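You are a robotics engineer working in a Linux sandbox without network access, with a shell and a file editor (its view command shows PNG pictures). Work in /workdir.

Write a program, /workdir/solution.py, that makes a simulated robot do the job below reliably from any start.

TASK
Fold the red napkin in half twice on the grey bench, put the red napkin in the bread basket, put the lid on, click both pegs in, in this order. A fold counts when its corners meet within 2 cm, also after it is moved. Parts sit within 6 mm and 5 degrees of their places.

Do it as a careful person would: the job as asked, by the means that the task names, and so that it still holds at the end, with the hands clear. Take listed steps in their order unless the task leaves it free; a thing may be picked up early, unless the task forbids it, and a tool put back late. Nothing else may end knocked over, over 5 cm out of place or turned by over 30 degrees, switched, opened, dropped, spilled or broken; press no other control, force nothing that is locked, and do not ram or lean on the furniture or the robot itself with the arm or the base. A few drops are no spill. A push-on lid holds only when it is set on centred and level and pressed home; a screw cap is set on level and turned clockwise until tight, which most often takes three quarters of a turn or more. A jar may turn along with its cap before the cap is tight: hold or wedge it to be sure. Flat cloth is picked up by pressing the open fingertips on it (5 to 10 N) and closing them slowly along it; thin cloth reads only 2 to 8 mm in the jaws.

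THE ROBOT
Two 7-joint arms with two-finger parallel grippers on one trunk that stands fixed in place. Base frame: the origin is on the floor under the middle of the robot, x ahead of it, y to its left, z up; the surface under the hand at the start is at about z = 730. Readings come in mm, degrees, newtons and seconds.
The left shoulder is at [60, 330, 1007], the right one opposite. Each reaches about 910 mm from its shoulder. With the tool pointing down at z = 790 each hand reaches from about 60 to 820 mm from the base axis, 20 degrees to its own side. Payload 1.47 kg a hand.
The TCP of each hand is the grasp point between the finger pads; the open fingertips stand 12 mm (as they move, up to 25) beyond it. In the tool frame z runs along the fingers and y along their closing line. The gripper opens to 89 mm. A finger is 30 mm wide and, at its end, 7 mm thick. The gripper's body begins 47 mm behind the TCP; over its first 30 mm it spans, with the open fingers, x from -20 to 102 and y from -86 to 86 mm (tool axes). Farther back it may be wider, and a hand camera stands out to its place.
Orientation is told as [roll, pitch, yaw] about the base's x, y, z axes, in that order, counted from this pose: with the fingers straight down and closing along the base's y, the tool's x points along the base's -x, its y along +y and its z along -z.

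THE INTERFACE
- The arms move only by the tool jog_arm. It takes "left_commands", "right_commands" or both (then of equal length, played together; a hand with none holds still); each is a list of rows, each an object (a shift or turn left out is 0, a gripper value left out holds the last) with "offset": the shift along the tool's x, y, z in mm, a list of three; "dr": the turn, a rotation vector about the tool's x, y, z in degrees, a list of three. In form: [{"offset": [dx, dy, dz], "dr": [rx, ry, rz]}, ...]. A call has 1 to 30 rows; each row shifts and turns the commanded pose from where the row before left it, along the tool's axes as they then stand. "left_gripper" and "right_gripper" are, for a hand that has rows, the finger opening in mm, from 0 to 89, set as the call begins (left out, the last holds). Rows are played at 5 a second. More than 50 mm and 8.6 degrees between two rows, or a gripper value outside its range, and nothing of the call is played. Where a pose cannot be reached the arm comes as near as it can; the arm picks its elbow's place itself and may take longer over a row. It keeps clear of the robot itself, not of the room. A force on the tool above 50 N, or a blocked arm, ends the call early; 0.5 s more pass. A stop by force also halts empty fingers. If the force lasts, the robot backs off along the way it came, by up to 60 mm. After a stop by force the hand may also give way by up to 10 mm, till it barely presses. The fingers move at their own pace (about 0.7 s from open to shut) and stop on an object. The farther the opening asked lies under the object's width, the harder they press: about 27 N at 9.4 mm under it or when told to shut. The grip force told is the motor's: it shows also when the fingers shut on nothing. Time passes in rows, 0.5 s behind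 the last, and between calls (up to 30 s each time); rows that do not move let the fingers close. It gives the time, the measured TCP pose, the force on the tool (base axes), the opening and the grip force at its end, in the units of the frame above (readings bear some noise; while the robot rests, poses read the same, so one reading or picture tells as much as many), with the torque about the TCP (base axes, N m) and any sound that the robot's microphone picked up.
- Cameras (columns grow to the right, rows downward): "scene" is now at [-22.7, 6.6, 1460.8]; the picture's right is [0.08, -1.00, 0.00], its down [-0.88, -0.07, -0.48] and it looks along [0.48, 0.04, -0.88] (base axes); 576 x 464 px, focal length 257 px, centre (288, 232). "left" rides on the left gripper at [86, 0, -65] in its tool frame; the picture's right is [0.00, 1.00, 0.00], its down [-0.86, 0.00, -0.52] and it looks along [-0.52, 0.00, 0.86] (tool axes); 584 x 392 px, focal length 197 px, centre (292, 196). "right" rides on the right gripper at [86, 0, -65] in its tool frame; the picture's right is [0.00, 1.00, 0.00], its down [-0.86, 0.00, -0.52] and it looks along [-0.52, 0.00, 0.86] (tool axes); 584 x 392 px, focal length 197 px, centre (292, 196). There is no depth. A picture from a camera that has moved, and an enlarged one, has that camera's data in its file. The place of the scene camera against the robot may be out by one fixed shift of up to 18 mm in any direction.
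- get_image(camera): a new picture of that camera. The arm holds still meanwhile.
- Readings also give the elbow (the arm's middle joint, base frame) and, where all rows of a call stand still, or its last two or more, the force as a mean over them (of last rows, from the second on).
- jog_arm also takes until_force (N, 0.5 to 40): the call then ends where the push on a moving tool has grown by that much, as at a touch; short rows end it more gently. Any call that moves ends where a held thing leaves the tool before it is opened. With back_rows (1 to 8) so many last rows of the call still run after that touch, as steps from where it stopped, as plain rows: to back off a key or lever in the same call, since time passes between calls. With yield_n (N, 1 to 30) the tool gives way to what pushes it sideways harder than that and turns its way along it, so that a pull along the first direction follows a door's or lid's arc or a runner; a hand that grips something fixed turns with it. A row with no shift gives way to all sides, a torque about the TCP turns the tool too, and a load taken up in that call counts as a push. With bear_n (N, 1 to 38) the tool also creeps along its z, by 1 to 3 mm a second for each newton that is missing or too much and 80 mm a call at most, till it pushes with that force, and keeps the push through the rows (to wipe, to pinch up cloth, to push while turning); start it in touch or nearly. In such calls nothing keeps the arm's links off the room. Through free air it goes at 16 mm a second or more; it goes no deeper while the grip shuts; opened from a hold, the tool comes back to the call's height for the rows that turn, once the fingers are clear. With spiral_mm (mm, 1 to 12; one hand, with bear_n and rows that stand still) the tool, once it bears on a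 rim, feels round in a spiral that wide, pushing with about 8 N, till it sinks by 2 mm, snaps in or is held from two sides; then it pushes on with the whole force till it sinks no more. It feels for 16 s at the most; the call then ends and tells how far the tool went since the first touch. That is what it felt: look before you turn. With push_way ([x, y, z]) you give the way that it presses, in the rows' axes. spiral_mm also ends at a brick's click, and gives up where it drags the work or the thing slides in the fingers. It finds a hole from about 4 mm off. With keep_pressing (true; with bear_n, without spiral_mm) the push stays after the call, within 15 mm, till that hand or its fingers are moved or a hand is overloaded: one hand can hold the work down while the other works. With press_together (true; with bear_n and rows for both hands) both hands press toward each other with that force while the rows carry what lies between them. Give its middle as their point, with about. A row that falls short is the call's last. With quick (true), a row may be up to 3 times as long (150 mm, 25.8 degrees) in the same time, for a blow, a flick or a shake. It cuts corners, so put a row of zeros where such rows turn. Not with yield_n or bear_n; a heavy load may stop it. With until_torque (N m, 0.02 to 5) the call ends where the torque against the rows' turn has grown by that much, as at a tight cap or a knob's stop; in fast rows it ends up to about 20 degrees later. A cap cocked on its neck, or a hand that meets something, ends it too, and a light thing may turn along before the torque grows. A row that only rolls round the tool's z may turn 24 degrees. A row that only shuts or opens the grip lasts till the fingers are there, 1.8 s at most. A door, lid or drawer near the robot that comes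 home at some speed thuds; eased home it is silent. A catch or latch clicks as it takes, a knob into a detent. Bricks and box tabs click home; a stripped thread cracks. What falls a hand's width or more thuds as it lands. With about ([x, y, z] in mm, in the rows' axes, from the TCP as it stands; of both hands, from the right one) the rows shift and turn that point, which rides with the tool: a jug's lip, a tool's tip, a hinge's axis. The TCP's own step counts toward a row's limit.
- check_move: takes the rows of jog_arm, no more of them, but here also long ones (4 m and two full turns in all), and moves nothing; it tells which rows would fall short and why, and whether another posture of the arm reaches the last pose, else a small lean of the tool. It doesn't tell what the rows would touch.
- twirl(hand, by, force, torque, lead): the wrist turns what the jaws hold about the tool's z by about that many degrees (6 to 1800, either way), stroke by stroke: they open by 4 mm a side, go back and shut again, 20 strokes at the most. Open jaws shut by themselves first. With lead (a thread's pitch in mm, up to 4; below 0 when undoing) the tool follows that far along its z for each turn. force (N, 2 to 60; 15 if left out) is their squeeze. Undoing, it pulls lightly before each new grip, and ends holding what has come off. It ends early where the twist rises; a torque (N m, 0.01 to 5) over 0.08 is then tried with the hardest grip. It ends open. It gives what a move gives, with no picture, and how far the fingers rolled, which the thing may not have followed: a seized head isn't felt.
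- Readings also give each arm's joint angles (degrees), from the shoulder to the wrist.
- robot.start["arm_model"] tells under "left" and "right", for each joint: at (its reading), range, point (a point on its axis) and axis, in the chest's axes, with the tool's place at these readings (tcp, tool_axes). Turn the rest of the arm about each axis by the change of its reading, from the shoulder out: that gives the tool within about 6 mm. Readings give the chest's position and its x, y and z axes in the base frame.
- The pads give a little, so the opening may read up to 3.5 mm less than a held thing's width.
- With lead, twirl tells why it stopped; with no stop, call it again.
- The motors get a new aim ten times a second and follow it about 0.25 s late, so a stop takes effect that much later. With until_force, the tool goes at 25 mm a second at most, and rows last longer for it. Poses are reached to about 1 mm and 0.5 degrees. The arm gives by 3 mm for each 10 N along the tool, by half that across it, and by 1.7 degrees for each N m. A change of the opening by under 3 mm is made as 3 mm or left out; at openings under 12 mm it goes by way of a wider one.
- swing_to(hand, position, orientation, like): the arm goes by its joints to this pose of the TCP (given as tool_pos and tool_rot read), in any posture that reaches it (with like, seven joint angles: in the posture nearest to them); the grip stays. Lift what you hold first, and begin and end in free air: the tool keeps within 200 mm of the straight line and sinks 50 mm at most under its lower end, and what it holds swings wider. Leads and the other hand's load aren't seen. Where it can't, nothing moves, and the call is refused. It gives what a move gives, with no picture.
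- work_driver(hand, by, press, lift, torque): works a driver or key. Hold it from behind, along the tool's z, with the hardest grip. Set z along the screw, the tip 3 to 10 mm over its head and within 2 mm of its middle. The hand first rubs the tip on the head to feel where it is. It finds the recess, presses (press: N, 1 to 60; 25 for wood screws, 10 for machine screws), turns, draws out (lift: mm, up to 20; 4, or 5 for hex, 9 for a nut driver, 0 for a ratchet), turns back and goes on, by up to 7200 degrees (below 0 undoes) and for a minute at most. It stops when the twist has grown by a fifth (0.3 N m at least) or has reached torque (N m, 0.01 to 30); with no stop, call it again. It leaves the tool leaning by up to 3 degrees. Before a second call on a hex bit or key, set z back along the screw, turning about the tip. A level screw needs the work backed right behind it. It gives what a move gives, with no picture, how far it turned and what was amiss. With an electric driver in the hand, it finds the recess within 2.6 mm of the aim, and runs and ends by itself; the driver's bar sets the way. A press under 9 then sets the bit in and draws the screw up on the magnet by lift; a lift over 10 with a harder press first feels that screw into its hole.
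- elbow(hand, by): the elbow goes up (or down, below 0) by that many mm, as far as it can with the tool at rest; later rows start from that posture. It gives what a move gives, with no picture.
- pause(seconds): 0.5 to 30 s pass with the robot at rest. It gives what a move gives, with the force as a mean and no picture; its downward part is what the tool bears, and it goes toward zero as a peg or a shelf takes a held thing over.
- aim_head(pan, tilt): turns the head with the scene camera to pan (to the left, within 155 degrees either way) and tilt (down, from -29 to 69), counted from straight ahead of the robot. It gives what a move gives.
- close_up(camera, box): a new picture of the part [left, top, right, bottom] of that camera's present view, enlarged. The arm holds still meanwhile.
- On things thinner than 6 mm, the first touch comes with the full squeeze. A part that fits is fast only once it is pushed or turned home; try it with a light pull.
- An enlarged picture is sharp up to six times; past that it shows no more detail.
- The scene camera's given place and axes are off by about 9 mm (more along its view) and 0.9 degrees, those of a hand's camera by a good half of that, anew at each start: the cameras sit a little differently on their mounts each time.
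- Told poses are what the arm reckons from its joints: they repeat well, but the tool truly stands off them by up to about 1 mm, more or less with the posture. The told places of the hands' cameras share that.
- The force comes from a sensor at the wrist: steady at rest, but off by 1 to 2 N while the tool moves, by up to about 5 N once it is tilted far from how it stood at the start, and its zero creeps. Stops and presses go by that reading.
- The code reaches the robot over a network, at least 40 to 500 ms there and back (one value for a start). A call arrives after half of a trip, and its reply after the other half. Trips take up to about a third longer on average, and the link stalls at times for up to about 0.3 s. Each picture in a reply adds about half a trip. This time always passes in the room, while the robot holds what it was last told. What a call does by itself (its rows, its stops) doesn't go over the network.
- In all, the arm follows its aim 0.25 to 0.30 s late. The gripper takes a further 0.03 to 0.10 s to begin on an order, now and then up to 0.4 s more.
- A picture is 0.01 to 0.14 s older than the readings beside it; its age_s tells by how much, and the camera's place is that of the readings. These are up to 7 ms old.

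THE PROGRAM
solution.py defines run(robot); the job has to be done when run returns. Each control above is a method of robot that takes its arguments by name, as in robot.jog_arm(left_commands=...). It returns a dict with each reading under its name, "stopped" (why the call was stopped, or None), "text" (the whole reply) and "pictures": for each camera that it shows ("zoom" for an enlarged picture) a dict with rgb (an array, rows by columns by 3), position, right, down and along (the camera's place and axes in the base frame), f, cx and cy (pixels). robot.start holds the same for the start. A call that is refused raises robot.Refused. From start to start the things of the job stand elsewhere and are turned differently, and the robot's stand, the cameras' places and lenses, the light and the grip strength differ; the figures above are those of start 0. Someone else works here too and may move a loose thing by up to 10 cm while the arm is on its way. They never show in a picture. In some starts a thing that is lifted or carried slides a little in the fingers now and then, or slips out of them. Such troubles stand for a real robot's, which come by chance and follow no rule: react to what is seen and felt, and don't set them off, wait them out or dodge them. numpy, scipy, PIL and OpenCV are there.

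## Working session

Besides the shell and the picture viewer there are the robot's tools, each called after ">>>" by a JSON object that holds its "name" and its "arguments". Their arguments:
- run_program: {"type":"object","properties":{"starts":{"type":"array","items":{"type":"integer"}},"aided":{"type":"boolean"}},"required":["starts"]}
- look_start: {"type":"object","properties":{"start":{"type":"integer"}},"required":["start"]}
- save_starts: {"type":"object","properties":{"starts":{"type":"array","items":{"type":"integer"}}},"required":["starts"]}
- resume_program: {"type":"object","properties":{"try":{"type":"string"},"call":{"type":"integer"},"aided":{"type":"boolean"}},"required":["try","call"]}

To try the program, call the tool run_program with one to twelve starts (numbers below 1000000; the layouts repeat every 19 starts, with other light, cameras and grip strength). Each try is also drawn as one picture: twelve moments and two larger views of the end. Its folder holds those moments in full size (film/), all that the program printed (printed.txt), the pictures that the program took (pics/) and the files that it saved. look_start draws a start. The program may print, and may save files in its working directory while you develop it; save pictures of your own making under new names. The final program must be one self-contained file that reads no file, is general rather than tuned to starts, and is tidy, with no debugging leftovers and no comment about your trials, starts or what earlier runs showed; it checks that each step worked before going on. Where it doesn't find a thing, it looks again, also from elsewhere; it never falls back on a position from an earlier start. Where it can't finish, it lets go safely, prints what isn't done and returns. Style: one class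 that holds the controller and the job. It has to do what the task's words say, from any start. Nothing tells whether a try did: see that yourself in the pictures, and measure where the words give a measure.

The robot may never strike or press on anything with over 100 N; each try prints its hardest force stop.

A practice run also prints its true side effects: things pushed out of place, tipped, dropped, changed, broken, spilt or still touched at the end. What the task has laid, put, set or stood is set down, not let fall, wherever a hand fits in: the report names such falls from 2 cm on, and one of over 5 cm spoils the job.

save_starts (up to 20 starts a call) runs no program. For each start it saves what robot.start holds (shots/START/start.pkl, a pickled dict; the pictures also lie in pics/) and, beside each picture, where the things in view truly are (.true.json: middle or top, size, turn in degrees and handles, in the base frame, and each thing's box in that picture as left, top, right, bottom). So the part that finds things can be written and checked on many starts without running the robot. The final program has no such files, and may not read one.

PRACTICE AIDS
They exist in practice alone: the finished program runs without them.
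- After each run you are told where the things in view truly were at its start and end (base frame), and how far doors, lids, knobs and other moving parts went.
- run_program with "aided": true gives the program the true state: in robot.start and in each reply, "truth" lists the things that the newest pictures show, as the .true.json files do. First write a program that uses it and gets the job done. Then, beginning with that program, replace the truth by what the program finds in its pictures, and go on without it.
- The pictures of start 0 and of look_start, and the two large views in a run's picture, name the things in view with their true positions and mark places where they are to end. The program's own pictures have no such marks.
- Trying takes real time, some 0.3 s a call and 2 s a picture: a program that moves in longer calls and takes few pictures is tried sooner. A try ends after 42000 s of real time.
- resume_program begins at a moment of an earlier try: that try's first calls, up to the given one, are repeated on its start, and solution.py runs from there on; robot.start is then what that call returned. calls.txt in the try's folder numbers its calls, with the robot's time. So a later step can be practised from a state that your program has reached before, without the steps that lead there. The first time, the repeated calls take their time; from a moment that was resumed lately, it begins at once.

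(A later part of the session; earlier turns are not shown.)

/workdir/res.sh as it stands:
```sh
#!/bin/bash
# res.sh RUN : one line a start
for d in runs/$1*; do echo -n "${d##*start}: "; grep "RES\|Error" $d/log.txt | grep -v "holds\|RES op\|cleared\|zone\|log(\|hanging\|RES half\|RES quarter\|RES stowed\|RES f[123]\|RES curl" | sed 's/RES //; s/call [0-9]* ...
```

>>> {"name": "run_program", "arguments": {"starts": [39,40,41,42,43,44,45,47,48,49,50,51], "aided": true}}

```text
start 39: the program ran to its end; ended at 800 s after 344 calls; force stops 0; side effects: none; picture: runs/112_start39/film.png
truly, at the start (base frame, mm): red napkin middle [487.0, -15.0, 752.0], its own corners [[581.0, 15.0, 745.0], [512.0, -66.0, 731.0], [494.0, -62.0, 778.0], [433.0, 114.0, 731.0]], 26% lying open; grey bench top [525.0, 40.0, 730.0], turned -90.0 degrees; bread basket top [464.0, -425.0, 734.0], turned -170.0 degrees; bread basket middle [464.0, -425.0, 757.0], turned -170.0 degrees; woven basket lid middle [439.0, 481.0, 757.0], turned -178.0 degrees; red lid peg middle [617.0, 142.0, 740.0], turned 132.0 degrees; red lid peg middle [373.0, 201.0, 740.0], turned 159.0 degrees
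truly, at the end (base frame, mm): red napkin middle [428.0, -3.0, 731.0], its own corners [[594.0, -177.0, 731.0], [588.0, 126.0, 746.0], [259.0, 169.0, 731.0], [261.0, -158.0, 737.0]], 98% lying open; grey bench top [525.0, 40.0, 730.0], turned -90.0 degrees; bread basket top [464.0, -425.0, 734.0], turned -170.0 degrees; bread basket middle [464.0, -425.0, 757.0], turned -170.0 degrees; woven basket lid middle [439.0, 481.0, 757.0], turned -178.0 degrees; red lid peg middle [667.0, 247.0, 740.0], turned -91.0 degrees; red lid peg middle [373.0, 253.0, 741.0], turned -92.0 degrees
ERR

start 40: the program ran to its end; ended at 802 s after 314 calls; force stops 0; side effects: none; picture: runs/112_start40/film.png
truly, at the start (base frame, mm): red napkin middle [526.0, -34.0, 748.0], its own corners [[641.0, 12.0, 734.0], [553.0, -87.0, 731.0], [552.0, -162.0, 749.0], [427.0, 89.0, 731.0]], 32% lying open; bread basket top [602.0, -346.0, 734.0], turned -153.0 degrees; bread basket middle [602.0, -346.0, 757.0], turned -153.0 degrees; woven basket lid middle [458.0, 342.0, 757.0], turned 16.0 degrees; red lid peg middle [607.0, 93.0, 740.0], turned 148.0 degrees; red lid peg middle [692.0, 43.0, 740.0], turned -157.0 degrees
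truly, at the end (base frame, mm): red napkin middle [454.0, -12.0, 731.0], its own corners [[614.0, -187.0, 731.0], [288.0, -172.0, 731.0], [298.0, 156.0, 731.0], [607.0, 129.0, 731.0]], 97% lying open; grey bench top [575.0, -10.0, 730.0], turned -90.0 degrees; bread basket middle [602.0, -346.0, 757.0], turned -153.0 degrees; woven basket lid middle [460.0, 370.0, 757.0], turned 16.0 degrees; red lid peg middle [705.0, 259.0, 741.0], turned 133.0 degrees; red lid peg middle [805.0, 261.0, 741.0], turned -80.0 degrees
Trying again: something slipped out of a hand
Trying again: the ridge in the napkin was missed
ERR

start 41: the program ran to its end; ended at 676 s after 294 calls; force stops 1, the hardest at 50 N; side effects: none; picture: runs/112_start41/film.png
truly, at the start (base frame, mm): red napkin middle [404.0, 1.0, 751.0], its own corners [[472.0, 85.0, 732.0], [430.0, -34.0, 730.0], [445.0, -37.0, 731.0], [356.0, 54.0, 731.0]], 20% lying open; grey bench top [475.0, -10.0, 730.0], turned -90.0 degrees; bread basket top [458.0, -444.0, 734.0], turned 134.0 degrees; bread basket middle [458.0, -444.0, 757.0], turned 134.0 degrees; woven basket lid middle [377.0, 337.0, 757.0], turned -94.0 degrees; red lid peg middle [705.0, 162.0, 740.0], turned 73.0 degrees; red lid peg middle [691.0, 292.0, 740.0], turned 101.0 degrees
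truly, at the end (base frame, mm): red napkin middle [416.0, -71.0, 741.0], its own corners [[548.0, -78.0, 731.0], [353.0, -90.0, 730.0], [303.0, 43.0, 731.0], [567.0, -82.0, 734.0]], 35% lying open; grey bench top [475.0, -10.0, 730.0], turned -90.0 degrees; bread basket top [458.0, -444.0, 734.0], turned 134.0 degrees; bread basket middle [458.0, -444.0, 757.0], turned 134.0 degrees; woven basket lid middle [377.0, 337.0, 757.0], turned -94.0 degrees; red lid peg middle [624.0, 226.0, 741.0], turned 90.0 degrees; red lid peg middle [691.0, 292.0, 740.0], turned 101.0 degrees
Trying again: the ridge in the napkin was missed
ERR

start 42: the program ran to its end; ended at 1805 s after 809 calls; force stops 0; side effects: none; picture: runs/112_start42/film.png
truly, at the start (base frame, mm): red napkin middle [526.0, 38.0, 750.0], its own corners [[620.0, 84.0, 731.0], [551.0, -18.0, 731.0], [546.0, -89.0, 735.0], [436.0, 157.0, 731.0]], 30% lying open; bread basket top [597.0, -228.0, 734.0], turned -92.0 degrees; bread basket middle [597.0, -228.0, 757.0], turned -92.0 degrees; woven basket lid middle [470.0, 399.0, 757.0], turned -95.0 degrees; red lid peg middle [524.0, 177.0, 740.0], turned -141.0 degrees; red lid peg middle [602.0, 145.0, 740.0], turned 126.0 degrees
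truly, at the end (base frame, mm): red napkin middle [526.0, 38.0, 750.0], its own corners [[620.0, 84.0, 731.0], [551.0, -18.0, 731.0], [546.0, -89.0, 735.0], [436.0, 157.0, 731.0]], 30% lying open; grey bench top [575.0, 40.0, 730.0], turned -90.0 degrees; bread basket top [597.0, -228.0, 734.0], turned -92.0 degrees; bread basket middle [597.0, -228.0, 757.0], turned -92.0 degrees; woven basket lid middle [470.0, 399.0, 757.0], turned -95.0 degrees; red lid peg middle [524.0, 177.0, 740.0], turned -141.0 degrees; red lid peg middle [602.0, 145.0, 740.0], turned 126.0 degrees
truly, parts that move: second right window handle turns from 0 (shut) to 90 (open) degrees: 0 at the start, 0 to 0 on the way, 0 at the end
Trying again: the lid is no longer where it was
Trying again: the lid is no longer where it was
Trying again: the lid is no longer where it was
Trying again: the lid is no longer where it was
Trying again: the lid is no longer where it was
Trying again: the lid is no longer where it was
Trying again: the lid is no longer where it was
Trying again: the lid is no longer where it was
Trying again: the lid is no longer where it was
Trying again: the lid is no longer where it was
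Trying again: the lid is no longer where it was
Trying again: the lid is no longer where it was
Trying again: the lid is no longer where it was
Trying again: the lid is no longer where it was
Trying again: the lid is no longer where it was
Trying again: the lid is no longer where it was
Trying again: the lid is no longer where it was
Trying again: the lid is no longer where it was
Trying again: the lid is no longer where it was
Trying again: the lid is no longer where it was
Trying again: the lid is no longer where it was
Trying again: the lid is no longer where it was
Trying again: the lid is no longer where it was
Trying again: the lid is no longer where it was
Trying again: the lid is no longer where it was
Trying again: the lid is no longer where it was
Trying again: the lid is no longer where it was
Trying again: the lid is no longer where it was
Trying again: the lid is no longer where it was
Trying again: the lid is no longer where it was
Trying again: the lid is no longer where it was
Trying again: the lid is no longer where it was
Trying again: the lid is no longer where it was
Trying again: the lid is no longer where it was
Trying again: the lid is no longer where it was
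Trying again: the lid is no longer where it was
Trying again: the lid is no longer where it was
Trying again: the lid is no longer where it was
Trying again: the lid is no longer where it was
Trying again: the lid is no longer where it was
ERR

start 43: the program ran to its end; ended at 558 s after 271 calls; force stops 0; side effects: none; picture: runs/112_start43/film.png
truly, at the start (base frame, mm): red napkin middle [521.0, -2.0, 752.0], its own corners [[640.0, 37.0, 731.0], [553.0, -67.0, 731.0], [514.0, -139.0, 731.0], [433.0, 129.0, 731.0]], 32% lying open; grey bench top [625.0, -10.0, 730.0], turned -90.0 degrees; bread basket top [653.0, -404.0, 734.0], turned -131.0 degrees; bread basket middle [653.0, -404.0, 757.0], turned -131.0 degrees; woven basket lid middle [503.0, 380.0, 757.0], turned -88.0 degrees; red lid peg middle [751.0, 239.0, 740.0], turned -43.0 degrees; red lid peg middle [724.0, 111.0, 740.0], turned -176.0 degrees
truly, at the end (base frame, mm): red napkin middle [594.0, -36.0, 737.0], its own corners [[441.0, 112.0, 739.0], [728.0, 100.0, 731.0], [734.0, -171.0, 731.0], [468.0, -148.0, 731.0]], 71% lying open; grey bench top [625.0, -10.0, 730.0], turned -90.0 degrees; bread basket top [653.0, -404.0, 734.0], turned -131.0 degrees; bread basket middle [653.0, -404.0, 757.0], turned -131.0 degrees; woven basket lid middle [503.0, 380.0, 757.0], turned -88.0 degrees; red lid peg middle [751.0, 239.0, 740.0], turned -43.0 degrees
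Trying again: not all layers of the napkin were caught
ERR

start 44: the program ran to its end; ended at 815 s after 366 calls; force stops 0; side effects: none; picture: runs/112_start44/film.png
truly, at the start (base frame, mm): red napkin middle [458.0, 159.0, 755.0], its own corners [[562.0, 190.0, 732.0], [476.0, 106.0, 730.0], [470.0, 123.0, 753.0], [383.0, 271.0, 731.0]], 27% lying open; grey bench top [475.0, 140.0, 730.0], turned -90.0 degrees; bread basket top [446.0, -278.0, 734.0], turned 143.0 degrees; bread basket middle [446.0, -278.0, 757.0], turned 143.0 degrees; woven basket lid middle [339.0, 449.0, 757.0], turned 6.0 degrees; red lid peg middle [582.0, 475.0, 740.0], turned 138.0 degrees; red lid peg middle [682.0, 176.0, 740.0], turned -163.0 degrees
truly, at the end (base frame, mm): red napkin middle [423.0, -300.0, 738.0], its own corners [[539.0, -284.0, 736.0], [537.0, -286.0, 735.0], [533.0, -279.0, 735.0], [529.0, -283.0, 737.0]], 26% lying open; grey bench top [475.0, 140.0, 730.0], turned -90.0 degrees; bread basket middle [425.0, -297.0, 757.0], turned 149.0 degrees; woven basket lid middle [424.0, -297.0, 792.0], turned -31.0 degrees; red lid peg middle [345.0, -427.0, 780.0], turned 144.0 degrees; red lid peg middle [500.0, -173.0, 775.0], turned 91.0 degrees
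Trying again: something slipped out of a hand
Trying again: something slipped out of a hand
Trying again: the lid or the basket is not seen
Trying again: something slipped out of a hand
Trying again: something slipped out of a hand
Trying again: the lid or the basket is not seen
Trying again: the peg does not enter its hole
Trying again: the lid or the basket is not seen
Trying again: the peg does not enter its hole
The job is done.

start 45: the program ran to its end; ended at 611 s after 307 calls; force stops 0; side effects: none; picture: runs/112_start45/film.png
truly, at the start (base frame, mm): red napkin middle [433.0, 115.0, 750.0], its own corners [[538.0, 172.0, 735.0], [468.0, 65.0, 731.0], [461.0, 59.0, 758.0], [303.0, 229.0, 731.0]], 31% lying open; bread basket top [569.0, -302.0, 734.0], turned -31.0 degrees; bread basket middle [569.0, -302.0, 757.0], turned -31.0 degrees; woven basket lid middle [417.0, 485.0, 757.0], turned 6.0 degrees; red lid peg middle [606.0, 457.0, 740.0], turned 66.0 degrees; red lid peg middle [790.0, 425.0, 740.0], turned -79.0 degrees
truly, at the end (base frame, mm): red napkin middle [578.0, -310.0, 739.0], its own corners [[557.0, -200.0, 735.0], [565.0, -198.0, 735.0], [563.0, -195.0, 738.0], [558.0, -200.0, 750.0]], 26% lying open; grey bench top [525.0, 140.0, 730.0], turned -90.0 degrees; bread basket top [566.0, -303.0, 734.0], turned -30.0 degrees; bread basket middle [566.0, -303.0, 757.0], turned -30.0 degrees; woven basket lid middle [566.0, -304.0, 792.0], turned -30.0 degrees; red lid peg middle [494.0, -429.0, 774.0], turned 140.0 degrees; red lid peg middle [639.0, -178.0, 775.0], turned 14.0 degrees
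Trying again: something slipped out of a hand
Trying again: the lid lies askew
The job is done.

start 47: the program ran to its end; ended at 729 s after 299 calls; force stops 1, the hardest at 50 N; side effects: none; picture: runs/112_start47/film.png
truly, at the start (base frame, mm): red napkin middle [446.0, 128.0, 751.0], its own corners [[553.0, 190.0, 738.0], [494.0, 74.0, 731.0], [505.0, 88.0, 750.0], [309.0, 195.0, 731.0]], 28% lying open; grey bench top [475.0, 140.0, 730.0], turned -90.0 degrees; bread basket top [379.0, -209.0, 734.0], turned -9.0 degrees; bread basket middle [379.0, -209.0, 757.0], turned -9.0 degrees; woven basket lid middle [397.0, 599.0, 757.0], turned -107.0 degrees; red lid peg middle [365.0, 352.0, 740.0], turned 22.0 degrees; red lid peg middle [260.0, 217.0, 740.0], turned 82.0 degrees
truly, at the end (base frame, mm): red napkin middle [428.0, 159.0, 749.0], its own corners [[483.0, 172.0, 765.0], [482.0, 155.0, 778.0], [422.0, 212.0, 747.0], [475.0, 182.0, 761.0]], 15% lying open; grey bench top [475.0, 140.0, 730.0], turned -90.0 degrees; bread basket top [379.0, -209.0, 734.0], turned -9.0 degrees; bread basket middle [379.0, -209.0, 757.0], turned -9.0 degrees; woven basket lid middle [397.0, 599.0, 757.0], turned -107.0 degrees; red lid peg middle [370.0, 396.0, 741.0], turned 46.0 degrees; red lid peg middle [278.0, 398.0, 741.0], turned 92.0 degrees
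Trying again: stopped in row 8 (left hand): the force on the tool passed its limit at 50 N (the readings are from after the stop); the commanded pose is now the measured one
ERR

start 48: the program ran to its end; ended at 620 s after 279 calls; force stops 0; side effects: none; picture: runs/112_start48/film.png
truly, at the start (base frame, mm): red napkin middle [500.0, -1.0, 751.0], its own corners [[588.0, 59.0, 731.0], [526.0, -45.0, 731.0], [488.0, -45.0, 767.0], [422.0, 116.0, 731.0]], 28% lying open; grey bench top [525.0, 40.0, 730.0], turned -90.0 degrees; bread basket top [584.0, -372.0, 734.0], turned -115.0 degrees; bread basket middle [584.0, -372.0, 757.0], turned -115.0 degrees; woven basket lid middle [422.0, 401.0, 757.0], turned -99.0 degrees; red lid peg middle [373.0, 209.0, 740.0], turned 10.0 degrees; red lid peg middle [665.0, 147.0, 740.0], turned 152.0 degrees
truly, at the end (base frame, mm): red napkin middle [518.0, 24.0, 732.0], its own corners [[693.0, -128.0, 731.0], [368.0, -146.0, 731.0], [353.0, 184.0, 731.0], [673.0, 193.0, 732.0]], 94% lying open; grey bench top [525.0, 40.0, 730.0], turned -90.0 degrees; bread basket top [584.0, -372.0, 734.0], turned -115.0 degrees; bread basket middle [584.0, -372.0, 757.0], turned -115.0 degrees; woven basket lid middle [422.0, 401.0, 757.0], turned -99.0 degrees; red lid peg middle [673.0, 253.0, 741.0], turned -46.0 degrees; red lid peg middle [672.0, 332.0, 741.0], turned 91.0 degrees
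truly, parts that move: second right window handle turns from 0 (shut) to 90 (open) degrees: 0 at the start, 0 to 0 on the way, 0 at the end
Trying again: the ridge in the napkin was missed
Trying again: stopped in row 13 (left hand): the arm was blocked (hand on something outside); the commanded pose is now the measured one
ERR

start 49: the program ran to its end; ended at 766 s after 315 calls; force stops 0; side effects: none; picture: runs/112_start49/film.png
truly, at the start (base frame, mm): red napkin middle [569.0, 9.0, 754.0], its own corners [[657.0, 98.0, 736.0], [614.0, -18.0, 731.0], [642.0, -4.0, 777.0], [515.0, 84.0, 731.0]], 22% lying open; bread basket top [631.0, -361.0, 734.0], turned 3.0 degrees; bread basket middle [631.0, -361.0, 757.0], turned 3.0 degrees; woven basket lid middle [511.0, 324.0, 757.0], turned -88.0 degrees; red lid peg middle [732.0, 328.0, 740.0], turned 2.0 degrees; red lid peg middle [820.0, 224.0, 740.0], turned 75.0 degrees
truly, at the end (base frame, mm): red napkin middle [556.0, -385.0, 738.0], its own corners [[639.0, -301.0, 735.0], [632.0, -300.0, 736.0], [636.0, -305.0, 735.0], [637.0, -308.0, 735.0]], 25% lying open; grey bench top [625.0, -10.0, 730.0], turned -90.0 degrees; bread basket middle [554.0, -370.0, 757.0], turned 2.0 degrees; woven basket lid middle [554.0, -370.0, 792.0], turned 2.0 degrees; red lid peg middle [550.0, -225.0, 774.0], turned 120.0 degrees; red lid peg middle [559.0, -515.0, 774.0], turned -20.0 degrees
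truly, parts that move: second right window handle turns from 0 (shut) to 90 (open) degrees: 0 at the start, 0 to 0 on the way, 0 at the end; second left window handle turns from 0 (shut) to 90 (open) degrees: 0 at the start, 0 to 0 on the way, 0 at the end
Trying again: something slipped out of a hand
Trying again: something slipped out of a hand
Trying again: something slipped out of a hand
The job is done.

start 50: the program ran to its end; ended at 655 s after 260 calls; force stops 0; side effects: none; picture: runs/112_start50/film.png
truly, at the start (base frame, mm): red napkin middle [487.0, 25.0, 752.0], its own corners [[596.0, 49.0, 731.0], [514.0, -28.0, 731.0], [513.0, -47.0, 752.0], [441.0, 119.0, 731.0]], 25% lying open; grey bench top [525.0, 40.0, 730.0], turned -90.0 degrees; bread basket top [549.0, -293.0, 734.0], turned -135.0 degrees; bread basket middle [549.0, -293.0, 757.0], turned -135.0 degrees; woven basket lid middle [550.0, 480.0, 757.0], turned -76.0 degrees; red lid peg middle [314.0, 85.0, 740.0], turned -36.0 degrees; red lid peg middle [293.0, 251.0, 740.0], turned 140.0 degrees
truly, at the end (base frame, mm): red napkin middle [556.0, -295.0, 739.0], its own corners [[563.0, -182.0, 735.0], [569.0, -180.0, 735.0], [568.0, -185.0, 736.0], [563.0, -191.0, 738.0]], 25% lying open; grey bench top [525.0, 40.0, 730.0], turned -90.0 degrees; bread basket middle [549.0, -292.0, 757.0], turned -135.0 degrees; woven basket lid middle [550.0, -292.0, 792.0], turned -135.0 degrees; red lid peg middle [446.0, -190.0, 775.0], turned 57.0 degrees; red lid peg middle [652.0, -394.0, 775.0], turned -115.0 degrees
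The job is done.

start 51: the program ran to its end; ended at 650 s after 275 calls; force stops 0; side effects: none; picture: runs/112_start51/film.png
truly, at the start (base frame, mm): red napkin middle [426.0, 38.0, 750.0], its own corners [[520.0, 85.0, 731.0], [451.0, -18.0, 731.0], [446.0, -89.0, 735.0], [336.0, 157.0, 731.0]], 30% lying open; grey bench top [475.0, 40.0, 730.0], turned -90.0 degrees; bread basket top [407.0, -263.0, 734.0], turned -86.0 degrees; bread basket middle [407.0, -263.0, 757.0], turned -86.0 degrees; woven basket lid middle [395.0, 505.0, 757.0], turned 59.0 degrees; red lid peg middle [395.0, 155.0, 740.0], turned -43.0 degrees; red lid peg middle [582.0, 99.0, 740.0], turned -16.0 degrees
truly, at the end (base frame, mm): red napkin middle [508.0, 78.0, 734.0], its own corners [[370.0, 234.0, 731.0], [336.0, -61.0, 731.0], [669.0, -95.0, 732.0], [671.0, 182.0, 736.0]], 84% lying open; grey bench top [475.0, 40.0, 730.0], turned -90.0 degrees; bread basket top [408.0, -266.0, 734.0], turned -86.0 degrees; bread basket middle [408.0, -266.0, 757.0], turned -86.0 degrees; woven basket lid middle [395.0, 505.0, 757.0], turned 59.0 degrees; red lid peg middle [396.0, 300.0, 741.0], turned -48.0 degrees; red lid peg middle [624.0, 300.0, 741.0], turned 92.0 degrees
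ERR
```

```bash
cd /workdir; ./res.sh 112
```

```text
39: p0s 0.26|p1 0.65|p1s 0.84|p2 0.97|p2s 0.98|curl c1 true 7.0 seen 11 dir -45|FLIP|p3 0.99|p3s 1.0|p4 0.97|p4s 0.97|p5 0.98|p5s 0.99|p6 1.0|p6s 1.0|p7 0.97|p7s 0.99|p8 0.98|p8s 0.99|p9 0.97|p9s 0.97|p10 0.97|p10s 0.99|p11 0.95|p11s 0.97|p12 0.97|p12s 0.98|p13 0.98|p13s 0.98|p14 0.97|p14s 0.99|
40: p0s 0.32|!something slipped out of a hand|p0s 0.32|p1 0.74|p1s 0.89|p2 0.91|p2s 1.0|curl c1 true 1.0 seen -1 dir -45|curl c3 true 1.0 seen 3 dir 135|half true 5 seen 9|ridge 3.0 3.0|!the ridge in the napkin was missed|half true 15 seen 99|TOP|p1 0.31|TOP|p2 0.49|p3 0.78|p3s 0.87|p4 0.97|p4s 0.97|p5 0.97|p5s 1.0|p6 0.96|p6s 1.0|p7 0.99|p7s 1.0|p8 0.98|p8s 0.98|
41: p0s 0.2|p1 0.38|p2 0.93|p2s 0.98|p3 0.95|p3s 0.99|curl c1 true 14.0 seen 8 dir 44|curl c3 true 12.0 seen 13 dir -136|half true 25 seen 14|ridge 3.3 3.3|quarter true 27 seen 15|scoop 5.6|p0s 0.22|TOP|p1 0.46|p2 0.68|p2s 0.72|p3 0.98|p3s 1.0|p4 0.99|curl c3 true 10.0 seen 11 dir -45|FLIP|p5 0.98|curl c3 true 11.0 seen 11 dir -44|curl c1 true 15.0 seen 12 dir 136|half true 21 seen 14|ridge 3.6 0.0|!the ridge in the napkin was missed|half true 11 seen 99|TOP|
42: p0s 0.3|!the lid is no longer where it was|p0s 0.3|!the lid is no longer where it was|p0s 0.3|!the lid is no longer where it was|p0s 0.3|!the lid is no longer where it was|p0s 0.3|!the lid is no longer where it was|p0s 0.3|!the lid is no longer where it was|p0s 0.3|!the lid is no longer where it was|p0s 0.3|!the lid is no longer where it was|p0s 0.3|!the lid is no longer where it was|p0s 0.3|!the lid is no longer where it was|p0s 0.3|!the lid is no longer where it was|p0s 0.3|!the lid is no longer where it was|p0s 0.3|!the lid is no longer where it was|p0s 0.3|!the lid is no longer where it was|p0s 0.3|!the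 lid is no longer where it was|p0s 0.3|!the lid is no longer where it was|p0s 0.3|!the lid is no longer where it was|p0s 0.3|!the lid is no longer where it was|p0s 0.3|!the lid is no longer where it was|p0s 0.3|!the lid is no longer where it was|p0s 0.3|!the lid is no longer where it was|p0s 0.3|!the lid is no longer where it was|p0s 0.3|!the lid is no longer where it was|p0s 0.3|!the lid is no longer where it was|p0s 0.3|!the lid is no longer where it was|p0s 0.3|!the lid is no longer where it was|p0s 0.3|!the lid is no longer where it was|p0s 0.3|!the lid is no longer where it was|p0s 0.3|!the lid is no longer where it was|p0s 0.3|!the lid is no longer where it was|p0s 0.3|!the lid is no longer where it was|p0s 0.3|!the lid is no longer where it was|p0s 0.3|!the lid is no longer where it was|p0s 0.3|!the lid is no longer where it was|p0s 0.3|!the lid is no longer where it was|p0s 0.3|!the lid is no longer where it was|p0s 0.3|!the lid is no longer where it was|p0s 0.3|!the lid is no longer where it was|p0s 0.3|!the lid is no longer where it was|p0s 0.3|!the lid is no longer where it was|
43: p0s 0.32|p1 0.78|p1s 0.87|p2 0.98|p2s 0.99|curl c3 true 1.0 seen 0 dir 45|curl c1 true 1.0 seen -2 dir -135|half true 4 seen 6|ridge 3.7 3.9|quarter true 10 seen 10|scoop 3.7|scoop 3.2|scoop 3.7|!not all layers of the napkin were caught|quarter true 26 seen 29|TOP|p1 0.24|TOP|p2 0.19|TOP|p3 0.19|TOP|p4 0.22|TOP|p5 0.2|TOP|p6 0.27|TOP|p7 0.33|p8 0.8|p8s 0.84|
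44: p0s 0.27|p1 0.45|p2 0.94|p2s 0.97|curl c3 true 1.0 seen -1 dir 46|curl c1 true 1.0 seen 2 dir -134|half true 6 seen 8|ridge 2.7 3.2|quarter true 14 seen 9|scoop 6.5|stowed true 11 seen 12|part True min 27|!something slipped out of a hand|part True min 31|!something slipped out of a hand|!the lid or the basket is not seen|!something slipped out of a hand|!the lid or the basket is not seen|part True min 40|!the peg does not enter its hole|!the lid or the basket is not seen|!the peg does not enter its hole|part True min 50|PRINT The job is done.|
45: p0s 0.31|p1 0.63|p1s 0.76|p2 1.0|curl c1 true 13.0 seen 12 dir 45|FLIP|p3 1.0|curl c3 true 13.0 seen 9 dir -44|curl c1 true 6.0 seen 5 dir 136|half true 13 seen 16|ridge 2.9 3.6|quarter true 16 seen 10|scoop 4.3|stowed true 16 seen 15|part True min 25|!something slipped out of a hand|!the lid lies askew|part True min 31|part True min 34|part True min 39|PRINT The job is done.|
47: p0s 0.28|p1 0.61|p1s 0.77|!row 8 (left hand): the force on the tool passed i|p2s 0.68|TOP|p3 0.83|p3s 0.97|curl c1 true 7.0 seen 7 dir 43|curl c3 true 1.0 seen 3 dir -137|half true 7 seen 14|ridge 2.7 3.5|quarter true 60 seen 99|TOP|p1 0.56|p2 0.56|TOP|p3 0.65|p3s 0.65|p4 0.97|p4s 0.98|curl c3 true 3.0 seen 3 dir 45|curl c1 true 15.0 seen 16 dir -135|FLIP|p5 0.99|p5s 1.0|curl c1 true 8.0 seen 4 dir 46|curl c3 true 2.0 seen 4 dir -134|half true 13 seen 17|ridge 2.7 3.9|quarter true 12 seen 12|scoop 5.9|
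48: p0s 0.28|p1 0.8|p1s 0.97|curl c1 true 1.0 seen 1 dir -47|curl c3 true 1.0 seen -1 dir 133|half true 6 seen 10|ridge 3.1 2.8|!the ridge in the napkin was missed|half true 13 seen 99|TOP|p1 0.23|TOP|p2 0.25|TOP|p3 0.29|TOP|p4 0.47|p5 0.64|p5s 0.69|p6 0.66|p6s 0.89|p7 0.92|p7s 0.96|!row 13 (left hand): the arm was blocked (hand on |p8s 0.56|TOP|p9 0.45|TOP|p10 0.7|p10s 0.7|
49: p0s 0.22|p1 0.4|p2 0.81|p2s 0.86|p3 0.96|p3s 0.98|curl c1 true 22.0 seen 21 dir 44|FLIP|p4 0.98|curl c1 true 1.0 seen 0 dir 42|curl c3 true 1.0 seen 1 dir -138|half true 9 seen 6|ridge 3.6 3.9|quarter true 9 seen 11|scoop 5.2|stowed true 9 seen 8|part True min 35|!something slipped out of a hand|part True min 38|!something slipped out of a hand|part True min 43|!something slipped out of a hand|part True min 50|PRINT The job is done.|
50: p0s 0.25|p1 0.45|p2 0.64|p2s 0.69|p3 0.98|p3s 1.0|curl c3 true 1.0 seen 0 dir -45|curl c1 true 1.0 seen 0 dir 135|half true 4 seen 15|ridge 4.0 4.0|quarter true 12 seen 9|scoop 4.7|stowed true 13 seen 9|part True min 34|part True min 37|part True min 40|part True min 45|PRINT The job is done.|
51: p0s 0.3|p1 0.71|p1s 0.88|p2 0.98|p2s 1.0|curl c1 true 15.0 seen 13 dir -46|FLIP|p3 0.99|curl c3 true 10.0 seen 8 dir 45|curl c1 true 1.0 seen 2 dir -135|half true 9 seen 15|ridge 2.7 3.1|quarter true 17 seen 17|TOP|p1 0.56|p2 0.76|p2s 0.97|curl c3 true 3.0 seen 2 dir 46|curl c1 true 1.0 seen 2 dir -134|half true 6 seen 17|ridge 2.7 4.1|quarter true 13 seen 14|scoop 4.8|stowed true 50 seen 99|p0s 0.26|TOP|p1 0.33|p2 0.41|
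```

```bash
cd /workdir; cat src/e_rigid.py; cat src/b_things.py
```

```text
    # ------------------------------------------------------------ the lid

    def set_down(self, hand, pose, early=14., late=5., force=4.):
        """Lower what a hand holds till it touches, about at pose. Gives how far over pose that was."""
        self.travel({hand: shifted(pose, UP * early)}, height=early + pose.tip[2] - BENCH_Z)
        self.move({hand: shifted(pose, -UP * late)}, step=4., until_force=force)
        return self.pose(hand).tip[2] - pose.tip[2]

    def let_go(self, hand, opening, rise=60.):
        """Open a little and rise."""
        self.hold([hand], 1, grip=opening)
        pose = self.pose(hand)
        self.go({hand: [shifted(pose, -25 * pose.axes[:, 2]), self.hover(hand, pose, rise, opening)]}, step=25.)

    def take_knob(self, hand, pose, opening):
        """Come down on the lid's knob and close on it. Gives the pose at which it was taken."""
        self.go({hand: shifted(pose, UP * 22)}, grip=opening)
        if self.move({hand: pose}, step=6., until_force=8):
            raise RuntimeError('the fingers landed on the knob')
        self.hold([hand], 1, grip=0)
        if not 12 < self.opening(hand) < 36:
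            raise RuntimeError('the knob was missed')
        self.taken[hand] = self.pose(hand)
        return self.pose(hand)

    def carry_lid(self, hand, centre, yaw=None, level=0.):
        """Take the lid by its knob and set it down at centre, with its holes along yaw, so high over the bench."""
        lid = self.lid
        yaw = lid.yaw if yaw is None else yaw
        options = [(wrist_yaw(hand, lid.centre, lid.yaw + 90 + a), wrist_yaw(hand, centre, yaw + 90 + b))
                   for a in (0, 180) for b in (0, 180)]
        (pick_yaw, _), (put_yaw, _) = min(options, key=lambda o: max(o[0][1], o[1][1], 110) + .3 * abs(o[0][0] - o[1][0]))
        pick = self.aim(hand, at(lid.centre, KNOB_GRIP), pick_yaw, 50)
        self.travel({hand: shifted(pick, UP * 75)}, grip=50, settle=1)
        pair = find_hole_pair(self.picture(hand), lid.centre, TAB_TOP, LID_HOLE)
        if not pair or norm(pair.centre - lid.centre) > 8:
            raise RuntimeError('the lid is no longer where it was')
        held = self.take_knob(hand, shifted(pick, pair.centre - lid.centre), 50)
        put = make_pose(at(centre, held.tip[2] - BENCH_Z + level), put_yaw, spin(UP * (put_yaw - pick_yaw)) @ held.lean)
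        self.make_room(hand, centre)
        self.go({hand: shifted(held, UP * 75)}, step=20.)
        self.go({hand: make_pose(at(centre, KNOB_GRIP + 75), put.yaw, put.lean)}, step=30.)
        if self.opening(hand) < 12:
            raise RuntimeError('the lid slipped out')
        if self.set_down(hand, put, early=26.) > 7 and level:
            raise RuntimeError('the lid does not sink onto the basket')
        lid.centre, lid.yaw, lid.level = at(centre), yaw, level + TAB_TOP
        self.let_go(hand, 50)

    def lid_spot(self):
        """A place for the lid that both hands reach."""
        near = (self.basket.centre[:2] + vec(0, 330) + vec(self.wall - 380, 0)) / 2
        for room in (175, 160, 145):
            spot = self.free_spot(HANDS, room, lambda xy: np.linalg.norm(xy - near, axis=1), [self.lid], 140, 180)
            if spot is not None:
                return spot
        raise RuntimeError('there is no room to set the lid down')

    def measure_lid(self, hand):
        """Measure the lid. One that lies askew on something is set down flat instead."""
        if self.locate(hand, self.lid):
            return
        views = [self.look(hand, at(self.lid.centre + vec(x, 0, 0), 50), 260, 330) for x in (-110, 20)]
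        knobs = [find_knob(view, self.lid.centre, 170) for view in views]
        if any(knob is None for knob in knobs):
            raise RuntimeError("the lid's knob is not seen")
        knob, spot = meeting_point(views, knobs), self.lid_spot()
        pick = self.aim(hand, knob + UP * (KNOB_GRIP - KNOB_MIDDLE), bearing(outward(hand, knob)) + 180, 64)
        self.travel({hand: shifted(pick, UP * 50)}, grip=64)
        held = self.take_knob(hand, pick, 64)
        self.taken[hand] = make_pose(at(spot, KNOB_GRIP), held.yaw, held.lean)
        self.make_room(hand, spot)
        raise RuntimeError('the lid lies askew')

    # ------------------------------------------------------------ the pegs

    def examine(self, hand, peg):
        """Look at a peg from close above. Gives the peg as it lies now."""
        centre = peg.centre
        for _ in range(3):
            found = self.note_pegs(self.look(hand, centre, 60, 200, pitch=0., grip=40), make_grid(centre, 60, .5))
            if found and min(norm(peg.centre - centre) for peg in found) < 30:
                return min(found, key=lambda peg: norm(peg.centre - centre))
            found = found or self.note_pegs(self.look(hand, centre, 190, 380), make_grid(centre, 190, 1.2))
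            if not found:
                break
            centre = min((peg.centre for peg in found), key=lambda place: norm(place - centre))
        raise RuntimeError('a peg is no longer where it was')

    def peg_grips(self, hand, peg, by_pin=False):
        """Ways to take a lying peg as (cost, pose, opening), best first: across its head, or else by its ends."""
        kinds = [(offset, askew, 38 + abs(askew) / 4, abs(offset + 11) + abs(askew) / 2)
                 for offset in (-19, -11, -3, 3) for askew in (0, -12, 12)]
        kinds += [(0, 90 + askew, 58, 25 + abs(askew)) for askew in (0, -6, 6)]
        kinds = [(offset, turn + flip, opening, cost) for offset, turn, opening, cost in kinds for flip in (0, 180)]
        grips = []
        for offset, turn, opening, cost in [(PIN_GRIP, 180, 26, 0)] if by_pin else kinds:
            yaw = bearing(peg.way) + turn
            tip = at(peg.centre + offset * peg.way, 5)
            pitch = self.aim(hand, tip, yaw, opening, uneven=7.).lean @ heading(yaw)
            pose = self.aim(hand, tip + .18 * pitch * heading(yaw), yaw, opening, uneven=7.)
            sink = min(fingertips(pose, width)[:, 2].min() for width in (opening, opening - 14)) - BENCH_Z - 1.5
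            pose = shifted(pose, -UP * sink)
            cost += self.strain(hand, pose, opening, [peg]) + .03 * wrist_yaw(hand, pose.tip, yaw)[1]
            grips.append((cost + by_pin * 2 * norm(pose.lean), pose, opening))
        return sorted(grips, key=lambda grip: grip[0])

    def take_peg(self, hand, peg, pose, opening):
        """Close a hand on a lying peg. Gives the pose at which it was taken."""
        self.make_room(hand, pose.tip)
        self.travel({hand: shifted(pose, -pose.axes[:, 2] * 28)}, grip=opening, height=80.)
        if self.move({hand: pose}, step=6., until_force=8) and self.pose(hand).tip[2] > pose.tip[2] + 4:
            raise RuntimeError('the fingers landed on something beside the peg')
        self.hold([hand], 1, grip=40 if opening > 50 else 0)
        if not self.holding(hand):
            raise RuntimeError('the peg was missed')
        self.pegs = [other for other in self.pegs if other is not peg]
        self.taken[hand] = self.pose(hand)
        return self.pose(hand)

    def move_peg(self, hand, peg, spot):
        """Bring a peg to spot, its pin away from the robot; one that lies by the wall is only drawn off it."""
        _, pose, opening = self.peg_grips(hand, peg)[0]
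        held = self.take_peg(hand, peg, pose, opening)
        if opening > 50:
            spot, rotation = peg.centre - vec(85, 0, 0), np.eye(3)
            self.go({hand: shifted(held, vec(-85, 0, 1.5))}, step=12.)
        else:
            middle = bearing(outward(hand, spot)) + 180
            turns = [wrap(way - bearing(peg.way)) + lap for way in (0, 45, -45, 90) for lap in (-360, 0, 360)]
            turn = next((turn for turn in turns if abs(held.yaw + turn - middle) < 140), middle - held.yaw)
            rotation = spin(UP * turn)
            put = make_pose(at(spot, PEG_RADIUS) + rotation @ (held.tip - peg.centre), held.yaw + turn, rotation @ held.lean)
            self.make_room(hand, spot)
            self.travel({hand: shifted(put, UP * 10)}, height=self.headroom(held.tip, spot))
            if not self.holding(hand):
                raise RuntimeError('the peg slipped out')
            self.move({hand: shifted(put, -UP * 1.5)}, step=4., until_force=3)
        self.let_go(hand, opening)
        self.pegs.append(SimpleNamespace(centre=at(spot, PEG_RADIUS), way=rotation @ peg.way, whole=True))
        return self.pegs[-1]

    def lay_peg(self, hand, peg):
        """Lay down a peg that stands on its head."""
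        way = unit(at((self.wall - BENCH_DEPTH / 2, 0)) - at(peg.centre))
        pose = self.aim(hand, at(peg.centre, 8), bearing(way), 44)
        held = self.take_peg(hand, peg, pose, 44)
        tilted = make_pose(at(peg.centre + 40 * way, 22), held.yaw, -way * 45)
        self.go({hand: [shifted(held, UP * 25), shifted(tilted, UP * 12)]}, step=20.)
        self.move({hand: shifted(tilted, -UP * 12)}, step=4., until_force=3)
        self.let_go(hand, 44)

    def headroom(self, start, end):
        """How high fingertips have to pass between two places."""
        points = np.linspace(start, end, 30)
        return 105. if min(weave_distance(points, thing).min() for thing in (self.lid, self.basket)) < 70 else 38.

    def fetch_peg(self):
        """Take a loose peg by its pin with the left hand."""
        if not self.pegs:
            raise RuntimeError('no loose peg is seen')
        peg = min(self.pegs, key=lambda peg: self.peg_grips('left', peg, by_pin=True)[0][0])
        for _ in range(5):
            hand = 'left' if peg.centre[1] > -100 else 'right'
            peg = self.examine(hand, peg)
            if not peg.whole:
                self.lay_peg(hand, peg)
                continue
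            cost, pose, opening = self.peg_grips('left', peg, by_pin=True)[0]
            if hand == 'left' and cost < 12:
                return self.take_peg(hand, peg, pose, opening)
            near = (peg.centre[:2] + 2 * vec(self.wall - 320, 130)) / 3
            spot = self.free_spot({hand, 'left'}, 70, lambda xy: np.linalg.norm(xy - near, axis=1), [peg], edge=130, back=200)
            peg = self.move_peg(hand, peg, spot)
        raise RuntimeError('the peg does not lie so that its pin can be taken')

    def hand_over(self, insert, seat):
        """Pass the peg, held by its pin, to the right hand, so that it hangs upright at the pose insert."""
        head_way = unit((0, -1, 1))
        place = vec(min(self.wall - 300, 540), max(self.basket.centre[1] + 380, 40), BENCH_Z + 75)
        give = make_pose(place, 270, (0, -45, 0))
        top = place - give.axes[:, 2] * (PEG_RADIUS - 1.5) + head_way * (PIN_GRIP + PEG_LENGTH / 2)
        frame = tool_axes(180, (0, 45, 0)) @ tool_axes(insert.yaw).T
        take = make_pose(top + frame @ (insert.tip - seat), *yaw_and_lean(frame @ insert.axes))
        take.yaw = wrist_yaw('right', take.tip, take.yaw)[0]
        self.travel({'left': give, 'right': shifted(take, head_way * 60)}, grip={'left': 0, 'right': 40}, height=75.)
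        if not self.holding('left'):
            raise RuntimeError('the peg slipped out')
        self.go({'left': give, 'right': shifted(take, head_way * 22)}, settle=1)
        if self.move({'right': take}, step=6., until_force=6):
            raise RuntimeError('the right hand met the peg end on')
        self.hold(['right'], 1, grip=0)
        if not 14 < self.opening('right') < 25:
            raise RuntimeError('the right hand missed the peg')
        self.taken['right'] = make_pose(at(place + vec(0, -60, 0), 24), take.yaw, take.lean)
        self.peg_ready = True
        self.hold(['left'], 1, grip=40)
        self.go({'left': shifted(give, -give.axes[:, 2] * 60)}, step=20., settle=1)

    def hole_pose(self, hole, outside, height, opening):
        """The right hand's pose so far outside and over the top of a seated peg, closing along the lid's rim."""
        out = unit(at(hole) - self.basket.centre)
        poses = [self.aim('right', at(hole, PEG_TOP + height) + outside * out, bearing(way), opening) for way in (out, -out)]
        return min(poses, key=lambda pose: self.strain('right', pose, opening, [self.basket, self.lid]))

    def stand_peg(self, index):
        """Stand a peg in one of the holes, through the lid's tab."""
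        hole, sightings = self.seats[index], []
        if not self.holding('right'):
            self.fetch_peg()
            self.hand_over(self.hole_pose(hole, 3, -HEAD_GRIP, 40), at(hole, PEG_TOP))
        middle = bearing(outward('right', hole)) + 180
        for yaw in sorted((middle - 90, middle + 90), key=lambda yaw: abs(yaw - self.pose('right').yaw)):
            sightings += find_holes(self.look('right', hole, 35, 200, yaw, 0.), hole, BLOCK_TOP, BASKET_HOLE, 25)[:1]
        if len(sightings) < 2 or norm(sightings[0][1] - sightings[1][1]) > 8:
            raise RuntimeError('the hole for the peg is not seen')
        self.seats[index] = (sightings[0][1] + sightings[1][1]) / 2
        insert = self.hole_pose(self.seats[index], 3, -HEAD_GRIP, 40)
        self.travel({'right': shifted(insert, UP * 30)}, height=110., settle=1)
        if not self.holding('right'):
            raise RuntimeError('the peg slipped out')
        self.move({'right': shifted(insert, UP * 2)}, step=4., until_force=10)
        if self.pose('right').tip[2] - insert.tip[2] > 11:
            self.hold(['right'], 3, bear_n=10, spiral_mm=4)
        pose = self.pose('right')
        if pose.tip[2] - insert.tip[2] > 11:
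            self.go({'right': shifted(pose, UP * 30)}, step=15.)
            raise RuntimeError('the peg does not enter its hole')
        self.seats[index] += (pose.tip - insert.tip) * vec(1, 1, 0)
        self.peg_ready = False
        self.let_go('right', 40, 38.)

    def press_peg(self, index):
        """Click a standing peg home with closed fingers.

        A slow push would tip the basket, so the pushes are short, each a little deeper than the last.
        """
        pose = self.hole_pose(self.seats[index], 0, 0, 0)
        inward, seated = -outward('right', pose.tip), skimming(pose, 0, 0).tip[2]
        self.hold(['right'], 1, grip=0)
        self.travel({'right': skimming(pose, 0, 18)}, height=PEG_TOP + 28, settle=1)
        for depth in (14, 21, 25, 29, 33, 37, 37, 0):
            if not self.move({'right': shifted(pose, -UP * 4)}, step=3., until_force=2):
                break
            top = self.pose('right')
            if top.tip[2] - seated < (4 if self.snaps > index else 1.5):
                self.go({'right': self.hover('right', pose, 50, 0)})
                return
            if depth:
                self.move({'right': shifted(top, 2 * inward - 2.5 * UP)}, settle=1)
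                top = self.pose('right')
                self.move({'right': [shifted(top, depth * (BEND * inward - UP)), shifted(top, 2.5 * UP - 2 * inward),
                                     shifted(top, 12 * UP - 2 * inward)]}, limit=True)
        raise RuntimeError('the peg does not click in')

    def peg_stands(self, index):
        """Whether a peg's head shows over one of the holes."""
        top = at(self.seats[index], PEG_TOP + 4)
        grid = make_grid(top, 40, .7)
        head = colours(*top_view(self.look('right', top, 50, 200, pitch=0.), grid, PEG_TOP + 4)).peg
        return head[np.linalg.norm(grid.xy - top[:2], axis=-1) < 12].mean() > .35


# ---------------------------------------------------------------- finding the rigid things

def colours(image, seen):
    """Masks of the job's materials on a map, judged against the grey of the bench."""
    smooth = cv2.GaussianBlur(image, (0, 0), .8)
    pixels = smooth[seen] if seen.any() else smooth.reshape(-1, 3)
    grey = pixels[(np.ptp(pixels, axis=1) < .25 * pixels.max(1)) & (pixels.max(1) > 35)]
    tint = np.median(grey / grey.mean(1, keepdims=True), 0) if len(grey) > 200 else np.ones(3)
    r, g, b = np.moveaxis(smooth / tint, -1, 0)
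    strength, hue = (r - b) / (r + g + b + 15), (g - b) / np.maximum(r - b, 1)
    return SimpleNamespace(
        strength=strength, hue=hue, red=r, redness=(r - g) / (r + g + 10),
        napkin=seen & (strength > .09) & (hue < .16),
        peg=seen & (strength > .2) & (hue > .17) & (hue < .33),
        wood=seen & (strength > .09) & (hue > .29) & (hue < .49),
        straw=seen & (strength > .055) & (hue >= .49))


def find_wall(views):
    """The x at which the bench ends at the brighter wall."""
    grid = make_grid((880, 0), (240, 560), 2.)
    rises = []
    for view in views:
        image, seen = top_view(view, grid)
        light = np.log(image.mean(2) + 10)
        light[~seen] = np.nan
        rise = light[3:] - light[:-3]
        rises.append(np.where(np.isfinite(rise).sum(1) > 60, np.nanmedian(np.c_[rise, np.zeros(len(rise))], 1), 0))
    rise = np.mean(rises, 0)
    if rise.max() < .08:
        return None
    first = int(np.argmax(rise > min(.6 * rise.max(), .15)))
    return float(grid.origin[0] + grid.step * (first + rise[first:first + 4].argmax() + 1.5))


def find_weave(view, grid):
    """Middle and turn (by quarters) of the big woven squares that a picture shows."""
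    image, seen = top_view(view, grid, 35.)
    straw = ndimage.gaussian_filter(colours(image, seen).straw.astype(float), 5 / grid.step) > .3
    found = []
    for blob in blobs(morph(ndimage.binary_fill_holes(straw), cv2.MORPH_OPEN, 30 / grid.step)):
        if blob.sum() * grid.step ** 2 > 170 ** 2:
            middle, sides, turn = cv2.minAreaRect(grid.xy[blob].astype(np.float32))
            found.append(SimpleNamespace(centre=at(middle), yaw=turn, whole=min(sides) > 225))
    return found


def find_holes(view, near, height, radius, reach):
    """Round holes in wood within reach of a point, at a known height, as (score, point), best first."""
    grid = make_grid(near, reach, .7)
    image, seen = top_view(view, grid, height)
    look = colours(image, seen)
    wood = morph(look.wood, cv2.MORPH_OPEN, 2).astype(np.float32)
    span = np.arange(-int((radius + 6) / grid.step), int((radius + 6) / grid.step) + 1) * grid.step
    distance = np.hypot(*np.meshgrid(span, span))

    def ring(values, inner, outer):
        weight = np.clip(np.minimum(distance - inner, outer - distance) / grid.step + .5, 0, 1)
        return cv2.filter2D(values.astype(np.float32), -1, (weight / weight.sum()).astype(np.float32))

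    red = np.log(look.red + 8)
    step = ring(red, radius, radius + 1.8) - ring(red, radius - 1.8, radius)
    score = ndimage.gaussian_filter(step, .7) * (ring(wood, radius + 1.5, radius + 5) > .55)
    peaks = np.argwhere((score == ndimage.maximum_filter(score, 21)) & (score > .1))
    found = []
    for i, j in peaks:
        patch = np.maximum(score[max(i - 2, 0):i + 3, max(j - 2, 0):j + 3] - .75 * score[i, j], 0)
        middle = vec(max(i - 2, 0), max(j - 2, 0)) + ndimage.center_of_mass(patch)
        found.append((float(score[i, j]), at(grid.origin + middle * grid.step, height)))
    return sorted(found, key=lambda hole: -hole[0])


def find_hole_pair(view, near, height, radius):
    """Middle and turn of the two peg holes of the lid or the basket."""
    holes = find_holes(view, near, height, radius, HOLE_OUT + 60)[:8]
    pairs = [(min(s, t), p, q) for k, (s, p) in enumerate(holes) for t, q in holes[:k]
             if abs(norm(p - q) - 2 * HOLE_OUT) < 4.5 and norm((p + q)[:2] / 2 - near[:2]) < 70]
    if not pairs:
        return None
    _, p, q = max(pairs, key=lambda pair: pair[0])
    return SimpleNamespace(centre=at((p + q) / 2), yaw=bearing(p - q), holes=[p, q])


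def find_knob(view, near, reach):
    """The middle of the lid's knob, if it shows within reach of a point."""
    grid = make_grid(near, reach + 110, 1.5)
    look = colours(*top_view(view, grid, KNOB_MIDDLE))
    weave = ndimage.gaussian_filter(look.straw.astype(float), 5 / grid.step) > .3
    inner = ndimage.distance_transform_edt(ndimage.binary_fill_holes(weave)) * grid.step > 60
    knobs = blobs(morph(look.wood & inner & (np.linalg.norm(grid.xy - near[:2], axis=-1) < reach), cv2.MORPH_OPEN, 7 / grid.step))
    return at(grid.xy[knobs[0]].mean(0), KNOB_MIDDLE) if knobs else None


def find_racks(view, grid, weaves):
    """Middle and turn of whatever, beside the lid and the basket, looks like the pale wooden peg rack."""
    look = colours(*top_view(view, grid, RACK_TOP))
    straw = ndimage.binary_fill_holes(look.straw & (look.strength > .08))
    for weave in weaves:
        straw &= weave_distance(grid.xy, weave) > 3
    racks = []
    for blob in blobs(morph(straw, cv2.MORPH_OPEN, 8 / grid.step)):
        middle, (length, width), turn = cv2.minAreaRect(grid.xy[blob].astype(np.float32))
        if 75 < max(length, width) < 125 and 20 < min(length, width) < 55:
            racks.append(SimpleNamespace(centre=at(middle), yaw=turn + 90 * (width > length)))
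    return racks


def find_napkin(view, grid):
    """Points of the napkin, wherever it lies."""
    red = morph(colours(*top_view(view, grid, 10.)).napkin, cv2.MORPH_CLOSE, 6 / grid.step)
    parts = blobs(morph(red, cv2.MORPH_OPEN, 5 / grid.step))
    return grid.xy[parts[0]][::5] if parts else np.zeros((0, 2))


def find_pegs(view, grid):
    """The lying pegs on a map: middle, way from head to pin, and whether all of the peg shows."""
    look = colours(*top_view(view, grid, PEG_RADIUS))
    rim = (look.strength > .13) & (look.hue > .15) & (look.hue < .36)
    pegs = []
    for head in blobs(morph(look.peg, cv2.MORPH_OPEN, 4 / grid.step)):
        if not 130 < head.sum() * grid.step ** 2 < 1300:
            continue
        middle = grid.xy[head].mean(0)
        labels, _ = ndimage.label(head | (rim & (np.linalg.norm(grid.xy - middle, axis=-1) < 40)))
        points = grid.xy[labels == labels[head][0]]
        way = np.linalg.eigh(np.cov(points.T))[1][:, 1]
        along = (points - points.mean(0)) @ way
        way, along = (way, along) if np.mean(along ** 3) > 0 else (-way, -along)
        low, high = np.percentile(along, [.5, 99.8])
        whole = abs(high - low - PEG_LENGTH) < 7
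        centre = points.mean(0) + way * (low + high) / 2 if whole else middle
        pegs.append(SimpleNamespace(centre=at(centre, PEG_RADIUS), way=vec(*way, 0), whole=whole))
    return pegs
```

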